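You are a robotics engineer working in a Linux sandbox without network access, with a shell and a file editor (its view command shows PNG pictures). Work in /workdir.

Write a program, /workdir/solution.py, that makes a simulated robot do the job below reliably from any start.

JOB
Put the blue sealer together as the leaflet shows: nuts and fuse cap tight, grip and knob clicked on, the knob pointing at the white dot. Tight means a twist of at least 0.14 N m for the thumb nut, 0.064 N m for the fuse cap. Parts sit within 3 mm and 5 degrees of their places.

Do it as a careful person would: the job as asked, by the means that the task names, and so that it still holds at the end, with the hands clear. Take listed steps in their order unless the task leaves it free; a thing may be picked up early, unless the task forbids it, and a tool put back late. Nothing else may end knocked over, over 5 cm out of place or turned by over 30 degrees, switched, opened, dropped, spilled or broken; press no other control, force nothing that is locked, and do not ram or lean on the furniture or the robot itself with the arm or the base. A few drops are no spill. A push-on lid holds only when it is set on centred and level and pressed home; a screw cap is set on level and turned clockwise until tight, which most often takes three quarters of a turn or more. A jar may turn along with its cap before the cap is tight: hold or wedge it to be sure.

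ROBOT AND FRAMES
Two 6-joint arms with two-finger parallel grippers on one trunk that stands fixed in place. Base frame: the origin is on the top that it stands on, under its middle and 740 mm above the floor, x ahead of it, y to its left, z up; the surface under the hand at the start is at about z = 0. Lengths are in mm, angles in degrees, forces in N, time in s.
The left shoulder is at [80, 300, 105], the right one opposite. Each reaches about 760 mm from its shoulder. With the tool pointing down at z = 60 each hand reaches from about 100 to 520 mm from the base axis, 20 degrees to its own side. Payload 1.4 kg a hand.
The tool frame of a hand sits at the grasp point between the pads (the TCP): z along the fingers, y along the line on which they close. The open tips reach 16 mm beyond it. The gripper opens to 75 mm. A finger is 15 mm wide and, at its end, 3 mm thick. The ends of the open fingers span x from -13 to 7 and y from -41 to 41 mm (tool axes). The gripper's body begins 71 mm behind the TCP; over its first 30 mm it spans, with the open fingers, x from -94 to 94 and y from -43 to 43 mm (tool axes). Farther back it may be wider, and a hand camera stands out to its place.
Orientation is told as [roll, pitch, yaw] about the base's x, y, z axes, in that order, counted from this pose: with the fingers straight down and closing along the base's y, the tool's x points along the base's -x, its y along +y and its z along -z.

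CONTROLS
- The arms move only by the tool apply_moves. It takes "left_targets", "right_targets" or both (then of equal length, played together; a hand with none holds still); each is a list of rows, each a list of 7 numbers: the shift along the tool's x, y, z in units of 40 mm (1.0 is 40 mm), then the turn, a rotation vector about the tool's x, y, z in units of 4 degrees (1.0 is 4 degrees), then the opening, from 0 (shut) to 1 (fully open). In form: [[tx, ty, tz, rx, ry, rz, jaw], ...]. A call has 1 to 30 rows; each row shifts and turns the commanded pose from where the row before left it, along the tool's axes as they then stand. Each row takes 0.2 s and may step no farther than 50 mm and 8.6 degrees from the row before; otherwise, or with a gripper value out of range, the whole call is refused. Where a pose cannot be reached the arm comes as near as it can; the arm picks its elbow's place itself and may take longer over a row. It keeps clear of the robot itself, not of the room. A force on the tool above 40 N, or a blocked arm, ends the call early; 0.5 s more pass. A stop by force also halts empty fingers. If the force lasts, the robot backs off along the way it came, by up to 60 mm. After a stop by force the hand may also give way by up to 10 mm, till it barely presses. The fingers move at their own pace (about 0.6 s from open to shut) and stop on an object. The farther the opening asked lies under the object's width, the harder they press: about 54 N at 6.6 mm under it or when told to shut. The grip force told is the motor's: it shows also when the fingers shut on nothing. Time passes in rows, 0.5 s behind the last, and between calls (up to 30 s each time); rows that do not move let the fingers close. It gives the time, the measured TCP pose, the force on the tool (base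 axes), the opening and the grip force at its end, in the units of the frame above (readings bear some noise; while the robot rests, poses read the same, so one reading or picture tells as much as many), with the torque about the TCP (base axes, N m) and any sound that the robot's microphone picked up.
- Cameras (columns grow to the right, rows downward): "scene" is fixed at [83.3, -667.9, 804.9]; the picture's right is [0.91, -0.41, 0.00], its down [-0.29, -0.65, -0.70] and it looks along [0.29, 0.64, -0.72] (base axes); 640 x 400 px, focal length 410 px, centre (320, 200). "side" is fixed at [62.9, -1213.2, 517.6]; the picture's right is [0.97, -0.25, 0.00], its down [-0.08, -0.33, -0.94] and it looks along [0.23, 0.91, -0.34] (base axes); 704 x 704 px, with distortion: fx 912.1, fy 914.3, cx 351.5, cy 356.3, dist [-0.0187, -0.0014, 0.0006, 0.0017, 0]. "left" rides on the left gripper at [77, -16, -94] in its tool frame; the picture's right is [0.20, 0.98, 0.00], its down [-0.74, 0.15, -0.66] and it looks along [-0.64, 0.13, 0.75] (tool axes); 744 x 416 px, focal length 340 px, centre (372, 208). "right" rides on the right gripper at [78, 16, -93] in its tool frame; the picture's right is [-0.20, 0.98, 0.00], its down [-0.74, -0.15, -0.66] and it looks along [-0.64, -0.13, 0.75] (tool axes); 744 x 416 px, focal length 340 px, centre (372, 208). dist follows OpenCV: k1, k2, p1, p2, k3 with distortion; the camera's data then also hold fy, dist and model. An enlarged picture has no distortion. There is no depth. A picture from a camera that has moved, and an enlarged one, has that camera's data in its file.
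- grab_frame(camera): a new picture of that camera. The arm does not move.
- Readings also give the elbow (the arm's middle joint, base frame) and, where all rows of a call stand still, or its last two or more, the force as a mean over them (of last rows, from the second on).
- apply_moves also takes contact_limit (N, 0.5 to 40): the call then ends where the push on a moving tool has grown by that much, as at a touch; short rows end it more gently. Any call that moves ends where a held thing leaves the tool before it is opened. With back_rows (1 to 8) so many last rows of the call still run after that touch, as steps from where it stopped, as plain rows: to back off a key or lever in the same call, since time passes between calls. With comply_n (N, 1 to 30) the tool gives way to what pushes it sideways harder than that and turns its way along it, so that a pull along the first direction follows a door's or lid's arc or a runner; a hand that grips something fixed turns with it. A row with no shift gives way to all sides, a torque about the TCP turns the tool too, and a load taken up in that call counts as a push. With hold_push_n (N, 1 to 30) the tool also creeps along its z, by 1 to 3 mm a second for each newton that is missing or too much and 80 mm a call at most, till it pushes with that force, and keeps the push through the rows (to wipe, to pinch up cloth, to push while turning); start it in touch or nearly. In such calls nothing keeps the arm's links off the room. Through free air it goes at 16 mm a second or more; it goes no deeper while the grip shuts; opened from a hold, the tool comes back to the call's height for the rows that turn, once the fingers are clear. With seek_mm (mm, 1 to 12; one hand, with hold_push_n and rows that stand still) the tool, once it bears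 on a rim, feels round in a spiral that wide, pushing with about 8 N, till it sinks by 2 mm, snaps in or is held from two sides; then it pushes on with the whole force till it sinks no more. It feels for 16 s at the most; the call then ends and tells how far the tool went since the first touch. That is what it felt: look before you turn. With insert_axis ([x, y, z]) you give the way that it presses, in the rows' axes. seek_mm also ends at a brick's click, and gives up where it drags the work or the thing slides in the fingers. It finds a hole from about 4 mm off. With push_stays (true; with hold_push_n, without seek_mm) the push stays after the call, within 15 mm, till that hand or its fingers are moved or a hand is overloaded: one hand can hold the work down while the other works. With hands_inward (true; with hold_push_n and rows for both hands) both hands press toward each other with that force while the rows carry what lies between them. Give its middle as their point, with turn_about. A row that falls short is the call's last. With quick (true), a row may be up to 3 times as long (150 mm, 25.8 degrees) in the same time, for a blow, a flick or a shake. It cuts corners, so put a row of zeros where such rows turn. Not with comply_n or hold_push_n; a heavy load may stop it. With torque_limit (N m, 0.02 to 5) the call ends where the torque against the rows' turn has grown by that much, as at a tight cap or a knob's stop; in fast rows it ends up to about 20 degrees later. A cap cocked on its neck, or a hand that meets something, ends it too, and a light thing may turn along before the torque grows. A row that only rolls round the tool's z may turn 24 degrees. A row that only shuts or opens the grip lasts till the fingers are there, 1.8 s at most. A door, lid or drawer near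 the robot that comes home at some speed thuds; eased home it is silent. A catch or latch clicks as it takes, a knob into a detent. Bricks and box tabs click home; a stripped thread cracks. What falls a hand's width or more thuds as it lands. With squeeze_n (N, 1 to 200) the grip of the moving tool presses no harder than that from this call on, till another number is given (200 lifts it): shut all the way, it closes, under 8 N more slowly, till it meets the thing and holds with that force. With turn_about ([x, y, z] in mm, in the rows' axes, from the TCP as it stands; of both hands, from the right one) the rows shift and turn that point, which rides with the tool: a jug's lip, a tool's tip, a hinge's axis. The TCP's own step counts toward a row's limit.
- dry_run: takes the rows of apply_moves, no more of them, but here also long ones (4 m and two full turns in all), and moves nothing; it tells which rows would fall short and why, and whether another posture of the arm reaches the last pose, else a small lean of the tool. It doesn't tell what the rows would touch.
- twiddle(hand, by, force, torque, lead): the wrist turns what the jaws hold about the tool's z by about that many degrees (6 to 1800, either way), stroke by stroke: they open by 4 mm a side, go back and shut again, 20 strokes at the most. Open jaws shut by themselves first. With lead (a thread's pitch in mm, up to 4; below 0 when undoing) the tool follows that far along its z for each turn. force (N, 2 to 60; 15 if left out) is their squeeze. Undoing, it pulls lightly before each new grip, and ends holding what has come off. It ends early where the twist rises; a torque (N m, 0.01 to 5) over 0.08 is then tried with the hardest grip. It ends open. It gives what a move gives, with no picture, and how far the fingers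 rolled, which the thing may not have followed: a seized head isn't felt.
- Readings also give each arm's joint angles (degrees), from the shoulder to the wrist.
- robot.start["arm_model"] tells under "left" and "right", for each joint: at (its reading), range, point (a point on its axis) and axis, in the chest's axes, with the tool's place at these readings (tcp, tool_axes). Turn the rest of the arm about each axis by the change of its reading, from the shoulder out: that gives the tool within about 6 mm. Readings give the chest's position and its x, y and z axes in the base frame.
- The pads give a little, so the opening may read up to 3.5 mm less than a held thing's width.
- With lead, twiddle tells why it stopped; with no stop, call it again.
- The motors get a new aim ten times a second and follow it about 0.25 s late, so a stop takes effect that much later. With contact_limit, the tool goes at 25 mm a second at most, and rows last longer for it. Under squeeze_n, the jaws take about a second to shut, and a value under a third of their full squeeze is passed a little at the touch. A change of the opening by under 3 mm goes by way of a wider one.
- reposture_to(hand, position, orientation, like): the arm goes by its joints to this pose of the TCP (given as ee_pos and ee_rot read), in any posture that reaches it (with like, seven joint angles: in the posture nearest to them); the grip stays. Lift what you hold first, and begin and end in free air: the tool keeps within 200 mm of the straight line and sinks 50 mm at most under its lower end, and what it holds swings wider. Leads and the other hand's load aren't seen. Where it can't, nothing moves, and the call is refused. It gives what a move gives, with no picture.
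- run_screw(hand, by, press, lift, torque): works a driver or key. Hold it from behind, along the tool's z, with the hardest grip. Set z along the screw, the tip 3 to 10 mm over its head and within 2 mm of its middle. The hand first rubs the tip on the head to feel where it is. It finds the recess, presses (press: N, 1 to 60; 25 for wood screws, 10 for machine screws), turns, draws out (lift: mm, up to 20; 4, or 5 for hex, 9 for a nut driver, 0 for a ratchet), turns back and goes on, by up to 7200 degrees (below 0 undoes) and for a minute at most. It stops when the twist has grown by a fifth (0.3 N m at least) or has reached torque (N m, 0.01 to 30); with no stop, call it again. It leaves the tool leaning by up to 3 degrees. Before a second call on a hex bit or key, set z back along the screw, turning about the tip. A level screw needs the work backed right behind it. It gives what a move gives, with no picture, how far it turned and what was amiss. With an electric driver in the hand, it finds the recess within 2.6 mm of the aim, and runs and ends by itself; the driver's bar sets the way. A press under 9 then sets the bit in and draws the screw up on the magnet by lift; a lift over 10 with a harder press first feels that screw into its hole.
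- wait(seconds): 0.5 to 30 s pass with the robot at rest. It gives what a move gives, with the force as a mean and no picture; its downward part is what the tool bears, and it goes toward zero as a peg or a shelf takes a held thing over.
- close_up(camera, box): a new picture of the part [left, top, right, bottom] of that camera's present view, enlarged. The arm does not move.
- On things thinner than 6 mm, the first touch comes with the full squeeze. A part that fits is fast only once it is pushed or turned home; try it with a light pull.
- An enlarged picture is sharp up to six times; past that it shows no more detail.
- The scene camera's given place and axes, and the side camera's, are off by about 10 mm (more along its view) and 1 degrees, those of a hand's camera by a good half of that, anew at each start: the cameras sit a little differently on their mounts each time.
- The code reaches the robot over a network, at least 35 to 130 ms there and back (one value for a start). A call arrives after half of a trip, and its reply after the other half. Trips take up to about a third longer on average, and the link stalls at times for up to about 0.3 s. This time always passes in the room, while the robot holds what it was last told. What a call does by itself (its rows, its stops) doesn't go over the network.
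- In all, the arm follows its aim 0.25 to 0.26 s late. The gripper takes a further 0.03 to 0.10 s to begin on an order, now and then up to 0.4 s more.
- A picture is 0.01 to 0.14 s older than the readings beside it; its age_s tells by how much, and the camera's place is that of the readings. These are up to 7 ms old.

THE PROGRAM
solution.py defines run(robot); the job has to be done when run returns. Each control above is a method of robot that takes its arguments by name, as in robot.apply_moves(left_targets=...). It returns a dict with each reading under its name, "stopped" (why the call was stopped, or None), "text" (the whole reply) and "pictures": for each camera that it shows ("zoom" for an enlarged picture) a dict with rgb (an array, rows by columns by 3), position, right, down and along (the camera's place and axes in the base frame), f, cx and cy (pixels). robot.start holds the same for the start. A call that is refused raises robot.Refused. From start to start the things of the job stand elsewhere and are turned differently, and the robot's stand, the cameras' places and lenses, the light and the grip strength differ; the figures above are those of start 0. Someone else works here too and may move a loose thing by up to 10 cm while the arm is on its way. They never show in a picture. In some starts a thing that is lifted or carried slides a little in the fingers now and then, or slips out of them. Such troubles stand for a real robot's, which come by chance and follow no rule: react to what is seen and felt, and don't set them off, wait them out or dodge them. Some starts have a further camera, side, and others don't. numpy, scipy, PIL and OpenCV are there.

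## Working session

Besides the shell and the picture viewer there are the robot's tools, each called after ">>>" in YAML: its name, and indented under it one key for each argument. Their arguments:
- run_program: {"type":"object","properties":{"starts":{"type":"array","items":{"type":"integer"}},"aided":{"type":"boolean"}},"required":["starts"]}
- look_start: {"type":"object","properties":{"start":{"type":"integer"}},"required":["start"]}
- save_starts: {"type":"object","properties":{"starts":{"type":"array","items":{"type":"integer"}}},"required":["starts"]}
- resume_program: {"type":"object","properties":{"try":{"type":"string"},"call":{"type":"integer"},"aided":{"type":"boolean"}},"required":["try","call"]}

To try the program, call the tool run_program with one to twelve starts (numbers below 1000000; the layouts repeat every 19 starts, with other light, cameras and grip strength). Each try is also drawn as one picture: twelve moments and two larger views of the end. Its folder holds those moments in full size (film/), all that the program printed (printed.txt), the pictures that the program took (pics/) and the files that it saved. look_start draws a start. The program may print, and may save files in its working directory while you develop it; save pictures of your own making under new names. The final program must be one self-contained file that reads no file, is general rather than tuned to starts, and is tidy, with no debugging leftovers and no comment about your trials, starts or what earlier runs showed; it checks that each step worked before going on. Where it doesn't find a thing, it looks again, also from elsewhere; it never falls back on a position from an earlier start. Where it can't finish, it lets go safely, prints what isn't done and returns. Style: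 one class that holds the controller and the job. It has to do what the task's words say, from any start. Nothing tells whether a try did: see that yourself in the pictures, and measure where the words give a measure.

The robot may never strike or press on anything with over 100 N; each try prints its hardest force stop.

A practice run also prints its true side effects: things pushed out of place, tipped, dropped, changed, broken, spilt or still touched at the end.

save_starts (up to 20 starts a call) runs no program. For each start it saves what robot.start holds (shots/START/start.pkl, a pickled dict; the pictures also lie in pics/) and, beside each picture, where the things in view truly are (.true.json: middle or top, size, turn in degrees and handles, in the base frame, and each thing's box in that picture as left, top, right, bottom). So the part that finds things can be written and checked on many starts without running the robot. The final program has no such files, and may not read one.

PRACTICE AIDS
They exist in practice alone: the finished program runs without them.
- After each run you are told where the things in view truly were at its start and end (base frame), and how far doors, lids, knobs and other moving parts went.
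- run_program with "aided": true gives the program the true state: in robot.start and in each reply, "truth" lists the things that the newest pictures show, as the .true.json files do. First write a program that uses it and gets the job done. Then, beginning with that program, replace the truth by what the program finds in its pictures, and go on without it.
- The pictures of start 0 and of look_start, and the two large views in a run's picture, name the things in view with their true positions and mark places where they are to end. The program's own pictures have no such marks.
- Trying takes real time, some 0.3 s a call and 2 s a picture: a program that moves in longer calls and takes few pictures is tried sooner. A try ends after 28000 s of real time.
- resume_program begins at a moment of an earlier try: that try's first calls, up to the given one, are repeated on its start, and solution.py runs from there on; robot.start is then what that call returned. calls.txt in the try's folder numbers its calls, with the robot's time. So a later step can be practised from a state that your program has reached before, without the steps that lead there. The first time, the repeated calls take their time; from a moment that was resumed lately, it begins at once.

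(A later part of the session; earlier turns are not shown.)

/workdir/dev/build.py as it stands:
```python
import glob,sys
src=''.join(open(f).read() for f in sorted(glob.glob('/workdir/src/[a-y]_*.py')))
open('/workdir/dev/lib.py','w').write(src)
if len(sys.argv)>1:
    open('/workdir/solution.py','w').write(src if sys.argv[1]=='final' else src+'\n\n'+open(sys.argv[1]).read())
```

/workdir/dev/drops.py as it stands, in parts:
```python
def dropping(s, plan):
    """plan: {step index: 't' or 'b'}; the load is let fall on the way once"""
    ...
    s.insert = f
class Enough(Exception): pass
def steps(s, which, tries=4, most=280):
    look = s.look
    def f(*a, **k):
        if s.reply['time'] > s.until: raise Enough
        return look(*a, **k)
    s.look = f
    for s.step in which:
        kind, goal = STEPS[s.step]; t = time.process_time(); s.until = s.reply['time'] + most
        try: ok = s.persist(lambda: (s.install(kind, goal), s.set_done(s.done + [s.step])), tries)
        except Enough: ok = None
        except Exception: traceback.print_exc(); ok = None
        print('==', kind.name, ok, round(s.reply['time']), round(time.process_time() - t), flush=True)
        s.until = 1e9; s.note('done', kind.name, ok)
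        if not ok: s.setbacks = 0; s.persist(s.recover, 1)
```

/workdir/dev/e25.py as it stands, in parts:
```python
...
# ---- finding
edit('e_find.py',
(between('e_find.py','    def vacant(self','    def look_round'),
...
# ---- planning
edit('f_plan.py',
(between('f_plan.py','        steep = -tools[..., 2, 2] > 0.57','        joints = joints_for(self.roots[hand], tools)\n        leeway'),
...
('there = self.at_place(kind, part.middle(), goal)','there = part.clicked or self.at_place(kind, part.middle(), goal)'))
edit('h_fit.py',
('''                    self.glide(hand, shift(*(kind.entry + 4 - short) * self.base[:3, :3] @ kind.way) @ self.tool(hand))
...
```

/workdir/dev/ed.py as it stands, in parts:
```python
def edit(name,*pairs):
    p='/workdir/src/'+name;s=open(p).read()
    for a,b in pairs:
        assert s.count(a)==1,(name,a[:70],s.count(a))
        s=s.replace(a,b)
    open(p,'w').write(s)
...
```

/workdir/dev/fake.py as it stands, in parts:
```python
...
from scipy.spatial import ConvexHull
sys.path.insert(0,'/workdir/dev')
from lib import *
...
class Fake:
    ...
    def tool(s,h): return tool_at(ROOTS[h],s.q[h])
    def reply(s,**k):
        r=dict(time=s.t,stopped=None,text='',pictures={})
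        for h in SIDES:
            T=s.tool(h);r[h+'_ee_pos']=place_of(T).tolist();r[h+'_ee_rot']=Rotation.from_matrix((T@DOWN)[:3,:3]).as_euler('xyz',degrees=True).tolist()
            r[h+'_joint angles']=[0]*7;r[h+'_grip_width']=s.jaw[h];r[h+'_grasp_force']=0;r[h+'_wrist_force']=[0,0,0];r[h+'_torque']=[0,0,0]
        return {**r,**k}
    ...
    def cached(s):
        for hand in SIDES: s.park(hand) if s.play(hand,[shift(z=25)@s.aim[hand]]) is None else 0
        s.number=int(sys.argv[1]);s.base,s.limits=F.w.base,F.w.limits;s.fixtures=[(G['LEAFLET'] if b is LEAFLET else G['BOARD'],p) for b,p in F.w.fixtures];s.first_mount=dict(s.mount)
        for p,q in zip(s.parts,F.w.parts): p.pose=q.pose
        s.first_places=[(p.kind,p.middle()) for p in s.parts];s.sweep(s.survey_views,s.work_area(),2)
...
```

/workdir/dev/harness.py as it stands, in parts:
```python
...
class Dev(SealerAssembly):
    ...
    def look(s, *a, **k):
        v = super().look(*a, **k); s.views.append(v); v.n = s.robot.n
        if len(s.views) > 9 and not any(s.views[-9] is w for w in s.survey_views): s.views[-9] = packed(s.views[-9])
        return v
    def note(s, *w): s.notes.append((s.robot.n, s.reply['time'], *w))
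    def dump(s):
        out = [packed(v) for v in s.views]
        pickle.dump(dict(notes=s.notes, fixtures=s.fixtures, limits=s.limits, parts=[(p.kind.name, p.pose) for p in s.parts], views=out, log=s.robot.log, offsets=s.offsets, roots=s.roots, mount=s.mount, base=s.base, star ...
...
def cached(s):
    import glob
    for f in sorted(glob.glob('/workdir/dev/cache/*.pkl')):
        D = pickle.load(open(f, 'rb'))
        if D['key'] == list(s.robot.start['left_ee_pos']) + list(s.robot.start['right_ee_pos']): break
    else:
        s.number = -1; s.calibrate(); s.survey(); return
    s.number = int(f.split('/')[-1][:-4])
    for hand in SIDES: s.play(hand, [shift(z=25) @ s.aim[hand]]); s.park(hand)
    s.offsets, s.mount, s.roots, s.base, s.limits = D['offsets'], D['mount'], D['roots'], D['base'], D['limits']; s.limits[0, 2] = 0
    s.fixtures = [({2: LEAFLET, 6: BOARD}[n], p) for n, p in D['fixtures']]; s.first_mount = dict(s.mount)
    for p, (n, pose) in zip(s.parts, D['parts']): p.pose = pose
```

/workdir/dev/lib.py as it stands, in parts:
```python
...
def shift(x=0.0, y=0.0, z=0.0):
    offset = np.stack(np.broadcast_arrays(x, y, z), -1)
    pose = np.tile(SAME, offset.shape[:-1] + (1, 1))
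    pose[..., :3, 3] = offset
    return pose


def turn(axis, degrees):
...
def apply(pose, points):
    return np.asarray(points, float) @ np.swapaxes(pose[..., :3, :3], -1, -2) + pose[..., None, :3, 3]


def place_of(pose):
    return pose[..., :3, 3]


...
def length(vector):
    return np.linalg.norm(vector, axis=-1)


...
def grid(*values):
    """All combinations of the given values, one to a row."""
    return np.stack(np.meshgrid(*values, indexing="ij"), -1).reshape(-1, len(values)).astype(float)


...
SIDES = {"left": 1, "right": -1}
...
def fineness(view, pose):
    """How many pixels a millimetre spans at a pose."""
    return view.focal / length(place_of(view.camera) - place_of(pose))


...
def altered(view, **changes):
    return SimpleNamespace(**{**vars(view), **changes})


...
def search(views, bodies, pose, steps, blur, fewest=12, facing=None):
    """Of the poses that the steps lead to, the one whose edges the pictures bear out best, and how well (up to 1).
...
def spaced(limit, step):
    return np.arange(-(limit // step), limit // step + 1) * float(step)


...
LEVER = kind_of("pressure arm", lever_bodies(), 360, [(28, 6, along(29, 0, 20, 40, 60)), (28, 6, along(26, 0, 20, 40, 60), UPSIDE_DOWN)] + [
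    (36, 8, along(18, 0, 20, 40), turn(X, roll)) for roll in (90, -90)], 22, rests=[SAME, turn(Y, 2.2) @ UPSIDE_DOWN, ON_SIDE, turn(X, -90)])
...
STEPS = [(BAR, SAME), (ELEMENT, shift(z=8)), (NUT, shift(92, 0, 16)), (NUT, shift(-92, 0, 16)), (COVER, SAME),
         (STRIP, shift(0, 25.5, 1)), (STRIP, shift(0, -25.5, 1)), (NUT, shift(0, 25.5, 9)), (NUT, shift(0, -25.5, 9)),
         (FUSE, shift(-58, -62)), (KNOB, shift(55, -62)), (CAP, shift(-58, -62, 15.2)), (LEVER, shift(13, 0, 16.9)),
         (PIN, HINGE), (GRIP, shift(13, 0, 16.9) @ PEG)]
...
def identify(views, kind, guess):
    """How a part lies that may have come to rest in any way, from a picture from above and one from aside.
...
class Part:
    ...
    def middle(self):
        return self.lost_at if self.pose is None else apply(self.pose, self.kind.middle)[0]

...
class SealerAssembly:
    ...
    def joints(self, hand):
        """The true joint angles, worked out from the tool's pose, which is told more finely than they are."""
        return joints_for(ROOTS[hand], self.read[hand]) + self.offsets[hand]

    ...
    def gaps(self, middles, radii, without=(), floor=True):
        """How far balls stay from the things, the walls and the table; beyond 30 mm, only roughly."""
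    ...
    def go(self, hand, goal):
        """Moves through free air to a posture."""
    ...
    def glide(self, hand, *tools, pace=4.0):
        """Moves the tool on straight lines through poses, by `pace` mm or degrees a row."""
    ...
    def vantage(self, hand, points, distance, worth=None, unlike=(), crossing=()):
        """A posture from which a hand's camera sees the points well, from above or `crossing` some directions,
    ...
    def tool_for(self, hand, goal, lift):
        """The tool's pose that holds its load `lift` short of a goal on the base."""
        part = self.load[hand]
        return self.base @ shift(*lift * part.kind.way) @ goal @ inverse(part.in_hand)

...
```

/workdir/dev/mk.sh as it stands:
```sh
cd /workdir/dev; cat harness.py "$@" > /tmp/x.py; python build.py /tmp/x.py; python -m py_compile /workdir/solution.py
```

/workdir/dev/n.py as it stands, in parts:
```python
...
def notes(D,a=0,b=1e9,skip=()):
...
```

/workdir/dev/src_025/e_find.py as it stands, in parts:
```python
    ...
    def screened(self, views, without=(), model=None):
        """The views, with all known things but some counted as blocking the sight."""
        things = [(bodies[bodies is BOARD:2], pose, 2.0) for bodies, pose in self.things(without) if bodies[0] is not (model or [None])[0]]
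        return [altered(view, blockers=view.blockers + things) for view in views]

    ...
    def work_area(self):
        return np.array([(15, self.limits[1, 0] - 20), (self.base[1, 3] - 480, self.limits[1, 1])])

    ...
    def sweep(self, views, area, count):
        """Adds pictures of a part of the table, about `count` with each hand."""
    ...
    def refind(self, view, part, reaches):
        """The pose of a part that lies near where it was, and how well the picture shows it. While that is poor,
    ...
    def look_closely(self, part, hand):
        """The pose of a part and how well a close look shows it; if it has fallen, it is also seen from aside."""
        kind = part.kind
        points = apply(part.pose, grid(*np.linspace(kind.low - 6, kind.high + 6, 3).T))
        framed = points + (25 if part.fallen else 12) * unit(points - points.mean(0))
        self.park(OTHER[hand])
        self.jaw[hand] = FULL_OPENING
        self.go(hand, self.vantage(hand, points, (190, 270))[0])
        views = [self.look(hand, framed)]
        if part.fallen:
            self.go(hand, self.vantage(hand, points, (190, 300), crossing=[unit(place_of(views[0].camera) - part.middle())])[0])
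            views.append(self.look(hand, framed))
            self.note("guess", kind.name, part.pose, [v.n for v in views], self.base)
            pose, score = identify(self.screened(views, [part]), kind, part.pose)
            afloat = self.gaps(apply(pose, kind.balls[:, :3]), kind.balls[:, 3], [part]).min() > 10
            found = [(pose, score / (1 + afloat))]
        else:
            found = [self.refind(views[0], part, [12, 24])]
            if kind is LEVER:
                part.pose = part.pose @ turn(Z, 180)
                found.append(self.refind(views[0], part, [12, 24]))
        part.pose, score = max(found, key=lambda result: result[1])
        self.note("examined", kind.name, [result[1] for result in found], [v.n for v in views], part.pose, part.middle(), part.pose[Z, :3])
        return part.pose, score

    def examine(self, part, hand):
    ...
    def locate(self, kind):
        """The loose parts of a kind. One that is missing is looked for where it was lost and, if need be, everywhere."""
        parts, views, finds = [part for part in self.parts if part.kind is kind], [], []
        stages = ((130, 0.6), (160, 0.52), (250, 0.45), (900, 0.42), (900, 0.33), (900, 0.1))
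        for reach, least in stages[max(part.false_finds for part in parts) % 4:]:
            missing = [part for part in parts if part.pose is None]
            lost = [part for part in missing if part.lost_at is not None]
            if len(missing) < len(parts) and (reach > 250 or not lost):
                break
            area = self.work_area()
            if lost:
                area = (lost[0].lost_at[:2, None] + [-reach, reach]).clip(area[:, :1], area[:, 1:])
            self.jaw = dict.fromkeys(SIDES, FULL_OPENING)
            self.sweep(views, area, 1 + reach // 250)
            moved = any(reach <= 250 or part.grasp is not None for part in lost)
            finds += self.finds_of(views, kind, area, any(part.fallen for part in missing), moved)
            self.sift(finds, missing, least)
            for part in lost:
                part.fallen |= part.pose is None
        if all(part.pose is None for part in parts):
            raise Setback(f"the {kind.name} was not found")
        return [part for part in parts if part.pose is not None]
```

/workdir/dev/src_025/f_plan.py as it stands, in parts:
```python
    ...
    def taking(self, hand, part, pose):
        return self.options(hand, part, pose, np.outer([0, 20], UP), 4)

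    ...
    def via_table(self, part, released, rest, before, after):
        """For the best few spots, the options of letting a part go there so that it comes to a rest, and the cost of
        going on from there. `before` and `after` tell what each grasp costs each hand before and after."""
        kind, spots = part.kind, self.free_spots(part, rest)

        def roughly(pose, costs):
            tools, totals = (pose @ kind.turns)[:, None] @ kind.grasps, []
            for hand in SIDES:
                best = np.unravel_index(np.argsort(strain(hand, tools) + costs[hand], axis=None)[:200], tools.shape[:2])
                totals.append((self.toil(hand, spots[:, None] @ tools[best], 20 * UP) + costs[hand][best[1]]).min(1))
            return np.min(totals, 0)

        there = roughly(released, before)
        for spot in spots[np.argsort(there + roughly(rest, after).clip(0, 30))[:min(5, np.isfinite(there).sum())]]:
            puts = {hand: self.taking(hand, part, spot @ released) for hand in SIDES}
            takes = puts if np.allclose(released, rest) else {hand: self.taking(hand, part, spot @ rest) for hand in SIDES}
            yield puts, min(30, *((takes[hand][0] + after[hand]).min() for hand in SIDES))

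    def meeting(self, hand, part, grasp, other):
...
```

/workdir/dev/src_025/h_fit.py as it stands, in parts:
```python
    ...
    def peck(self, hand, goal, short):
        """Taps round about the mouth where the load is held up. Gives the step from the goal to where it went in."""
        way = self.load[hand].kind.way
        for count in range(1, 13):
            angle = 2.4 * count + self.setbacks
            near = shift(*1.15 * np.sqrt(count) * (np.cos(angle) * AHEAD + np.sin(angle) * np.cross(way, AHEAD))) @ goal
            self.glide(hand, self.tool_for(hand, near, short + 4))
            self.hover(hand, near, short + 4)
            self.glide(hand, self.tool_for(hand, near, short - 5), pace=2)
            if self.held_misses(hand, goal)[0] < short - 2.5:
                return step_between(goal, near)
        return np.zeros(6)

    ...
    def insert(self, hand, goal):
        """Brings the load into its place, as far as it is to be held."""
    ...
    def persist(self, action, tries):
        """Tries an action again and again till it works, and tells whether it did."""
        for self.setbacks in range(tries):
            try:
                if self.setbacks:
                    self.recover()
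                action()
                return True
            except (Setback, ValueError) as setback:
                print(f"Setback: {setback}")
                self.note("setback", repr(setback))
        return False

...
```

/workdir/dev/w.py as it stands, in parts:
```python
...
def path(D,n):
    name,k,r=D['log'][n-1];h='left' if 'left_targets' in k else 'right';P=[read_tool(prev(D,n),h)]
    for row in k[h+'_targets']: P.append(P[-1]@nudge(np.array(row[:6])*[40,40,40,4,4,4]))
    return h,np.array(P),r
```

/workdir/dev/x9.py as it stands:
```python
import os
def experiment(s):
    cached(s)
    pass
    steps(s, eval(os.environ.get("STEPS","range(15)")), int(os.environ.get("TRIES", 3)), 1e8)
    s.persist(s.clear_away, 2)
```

View /workdir/pics/s.png

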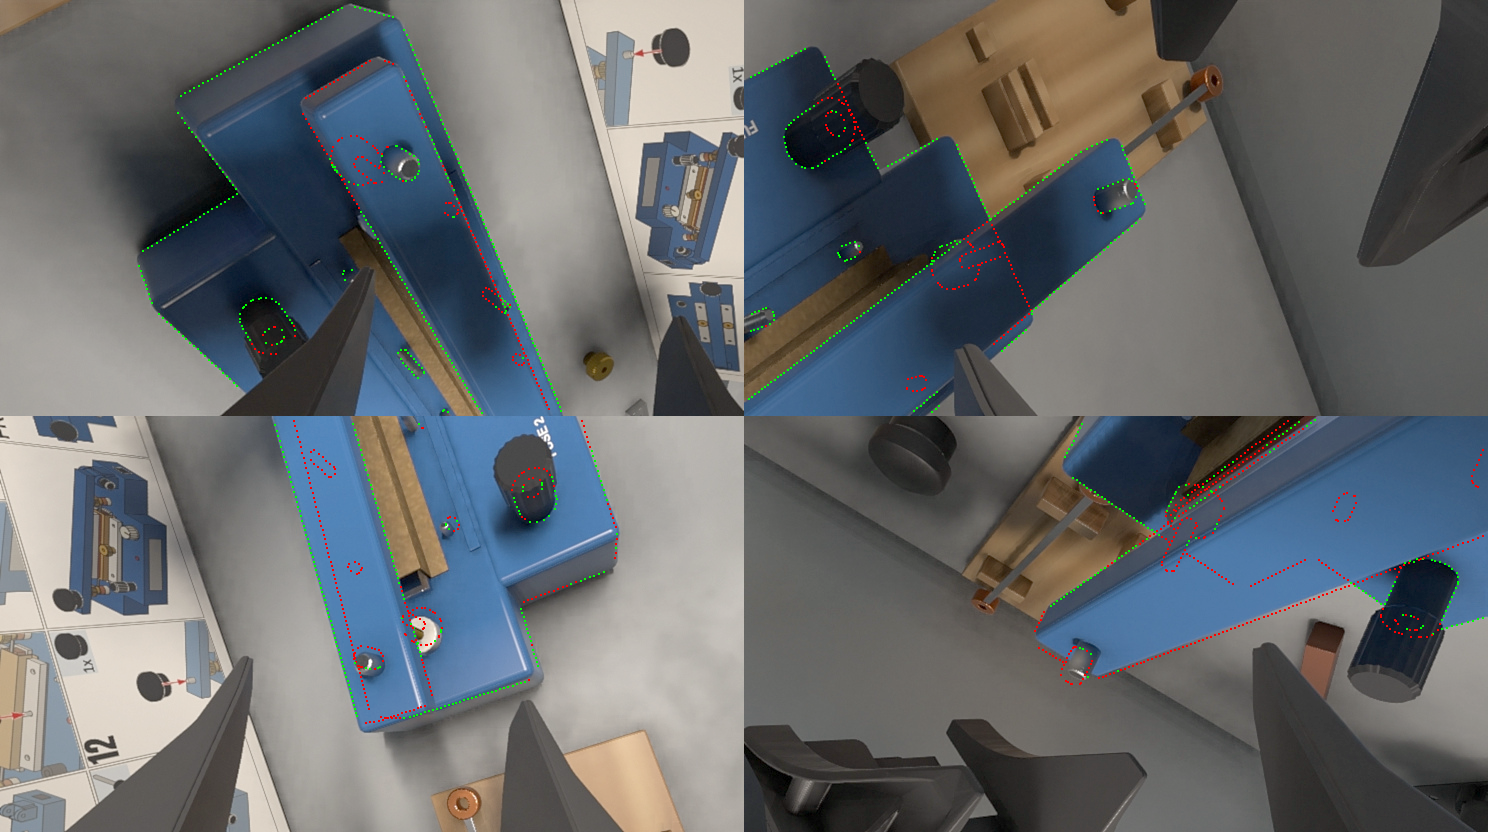

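```bash
cd /workdir/dev; export OMP_NUM_THREADS=1; cat > /tmp/e.py <<'E'
import sys; sys.path.insert(0,'/workdir/dev')
from ed import *
edit('e_find.py',('''            pose, score = identify(self.screened(views, [part]), kind, part.pose)
            afloat = self.gaps(apply(pose, kind.balls[:, :3]), kind.balls[:, 3], [part]).min() > 10
            found = [(pose, score / (1 + afloat))]
        else:
            found = [self.refind(views[0], part, [12, 24])]
            if kind is LEVER:
                part.pose = part.pose @ turn(Z, 180)
                found.append(self.refind(views[0], part, [12, 24]))
        part.pose, score = max(found, key=lambda result: result[1])
        self.note("examined", kind.name, [result[1] for result in found], [v.n for v in views], part.pose, part.middle(), part.pose[Z, :3])
        return part.pose, score
''','''            part.pose, score = identify(self.screened(views, [part]), kind, part.pose)
            if self.gaps(apply(part.pose, kind.balls[:, :3]), kind.balls[:, 3], [part]).min() > 10:
                score /= 2
        else:
            part.pose, score = self.refind(views[0], part, [12, 24])
        if kind is LEVER and part.pose[Z, Z] > 0.9 and score > 0.25:
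            part.pose = part.pose @ turn(Z, 0 if self.heading(part, hand, views[0], framed) > 0 else 180)
            part.pose, score = self.refind(views[0], part, [7])
        self.note("examined", kind.name, [score], [v.n for v in views], part.pose, part.middle(), part.pose[Z, :3])
        return part.pose, score

    def heading(self, part, hand, view, points):
        """How much better the pressure arm's peg and lug show as it is thought to lie than the other way round.
        While that leaves a doubt, it is looked at from elsewhere."""
        marks = [altered(body, tint=None) for body in LEVER.bodies[:3]] + LEVER.bodies[3:]
        steps, margin, tried = grid(spaced(6, 0.5), spaced(1.5, 0.5), [0], [0], [0], [0]), 0, []
        while True:
            pose = self.refind(view, part, [7])[0]
            margin += np.subtract(*(search(self.screened([view], [part]), marks, pose @ turn(Z, yaw), steps, 0.45 * fineness(view, pose))[1]
                                    for yaw in (0, 180)))
            tried.append(self.joints(hand))
            self.note("heading", margin)
            if abs(margin) > 0.25 or len(tried) > 2:
                return margin
            self.go(hand, self.vantage(hand, points, (220, 340), unlike=tried)[0])
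            view = self.look(hand, points)
'''),
('''        """The pose of a part and how well a close look shows it; if it has fallen, it is also seen from aside."""
''','''        """The pose of a part and how well a close look shows it. If it has fallen, it is also seen from aside,
        and it has to lie on something."""
'''),
('''                area = (lost[0].lost_at[:2, None] + [-reach, reach]).clip(area[:, :1], area[:, 1:])
''','''                area = (lost[0].lost_at[:2].clip(*area.T) + [[-reach], [reach]]).clip(*area.T).T
'''))
edit('f_plan.py',('''        there = roughly(released, before)
        for spot in spots[np.argsort(there + roughly(rest, after).clip(0, 30))[:min(5, np.isfinite(there).sum())]]:
            puts = {hand: self.taking(hand, part, spot @ released) for hand in SIDES}
            takes = puts if np.allclose(released, rest) else {hand: self.taking(hand, part, spot @ rest) for hand in SIDES}
            yield puts, min(30, *((takes[hand][0] + after[hand]).min() for hand in SIDES))
''','''        there, wanted = roughly(released, before), 5
        for spot in spots[np.argsort(there + roughly(rest, after).clip(0, 30))[:min(14, np.isfinite(there).sum())]]:
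            puts = {hand: self.taking(hand, part, spot @ released) for hand in SIDES}
            if wanted and any(np.isfinite(before[hand] + puts[hand][0]).any() for hand in SIDES):
                takes = puts if np.allclose(released, rest) else {hand: self.taking(hand, part, spot @ rest) for hand in SIDES}
                onward = min((takes[hand][0] + after[hand]).min() for hand in SIDES)
                yield puts, min(onward, 30)
                wanted -= onward < 30
            if not wanted:
                break
'''.replace('if wanted and any','if any')))
edit('h_fit.py',('''            self.glide(hand, self.tool_for(hand, near, short + 4))
''','''            self.glide(hand, shift(*4 * self.base[:3, :3] @ way) @ self.tool(hand), pace=2)
'''),
('''            except (Setback, ValueError) as setback:
''','''            except Exception as setback:
'''))
edit('../dev/drops.py',('class Enough(Exception)','class Enough(BaseException)'),
("        kind, goal = STEPS[s.step]; t =","        kind, goal = STEPS[s.step]; s.parts.sort(key=lambda p: p.kind is not kind); t ="))
edit('../dev/harness.py',("    def note(s, *w): s.notes.append((s.robot.n, s.reply['time'], *w))","""    def note(s, *w):
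        s.notes.append((s.robot.n, s.reply['time'], *w))
        if w[0] == 'setback' and not w[1].startswith('Setback'): print(traceback.format_exc(-2)[-420:])"""),
("    for p, (n, pose) in zip(s.parts, D['parts']): p.pose = pose\n","    for p, (n, pose) in zip(s.parts, D['parts']): p.pose = pose\n    s.first_places = [(p.kind, p.middle()) for p in s.parts if p.pose is not None]; s.sweep(s.survey_views, s.work_area(), 3)\n"))
E
python /tmp/e.py; cat > x10.py <<'E'
DROPS = {0: {2: 't', 3: 't', 10: 't'}, 2: {9: 't', 11: 't', 10: 'b'}, 3: {2: 'b', 3: 'b', 11: 'b'}, 5: {13: 't', 14: 't'}, 8: {2: 't', 9: 'b', 10: 't'},
         12: {14: 'b', 13: 'b'}, 13: {10: 't', 11: 't', 2: 't'}, 16: {14: 't'}, 10: {2: 't', 3: 'b', 10: 't'}, 15: {2: 't', 9: 't', 11: 't'}, 17: {5: 't', 7: 'b', 0: 't'}}
class Skip(BaseException): pass
def experiment(s):
    cached(s)
    plan = dict(DROPS[s.number]); dropping(s, plan); screw = s.screw
    s.screw = lambda part, goal: (_ for _ in ()).throw(Skip)
    install = s.install
    def f(kind, goal):
        try: install(kind, goal)
        except Skip:
            part = min((p for p in s.parts if p.kind is kind and p.pose is not None), key=lambda p: length(p.middle() - place_of(s.base @ goal)))
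            s.parts.remove(part)
    s.install = f
    which = set(plan) | ({4, 12, 13} if 13 in plan or 14 in plan else set()) | ({4} if 5 in plan else set())
    steps(s, sorted(which), 4, 330)
E
sh mk.sh drops.py x9.py; STEPS='[12,13]' timeout 300 python -u fake.py 0 2>&1 | tail; python n.py 0 0 | grep -E "heading|examined|plan|drag" | cut -c1-150; python p1.py 16
```

```text
== pressure arm True 97 40
== hinge pin True 162 21
sim 169 cpu 64 real 64 {'apply_moves': 2, 'reposture_to': 0, 'grab_frame': 6, 'close_up': 6} calls 176
18 21 heading 0.53
18 21 examined pressure arm [0.9] [117.   41.9  23.9] [-0.  0.  1.]
18 21 drag pressure arm [117.   41.9  23.9] [21.  50.8  0. ]
35 45 heading 0.97
35 45 examined pressure arm [0.96] [116.9  41.1  23.5] [-0. -0.  1.]
35 45 plan pressure arm left 5.47 False False 1.0 True
51 69 heading 0.97
51 69 examined pressure arm [0.94] [151.9  85.9  23.7] [ 0. -0.  1.]
51 69 plan pressure arm left 0.97 True False 0.98 False
111 101 examined hinge pin [0.97] [204.8 144.8   6.7] [-0.1 -0.   1. ]
111 101 plan hinge pin left 4.03 True False 0.97 False
16 28 bar:l0/2 element:l10/2 nut:l10/1 S33/0 nut:l10/1 S31/10 cover:l10/2 strip:l0/3 strip:l0/4 nut:l0/1 S31/10 nut:l0/1 S33/0 fuse:l0/1 knob:l0/1 cap:l0/1 S33/0 arm:l10/6r l0/1 pin:l13/40r l17/10r l13/4 grip:l10/2
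```

```bash
cd /workdir/dev; sh mk.sh drops.py x10.py; rm -rf src_026; cp -r ../src src_026
```

```text
(no output)
```

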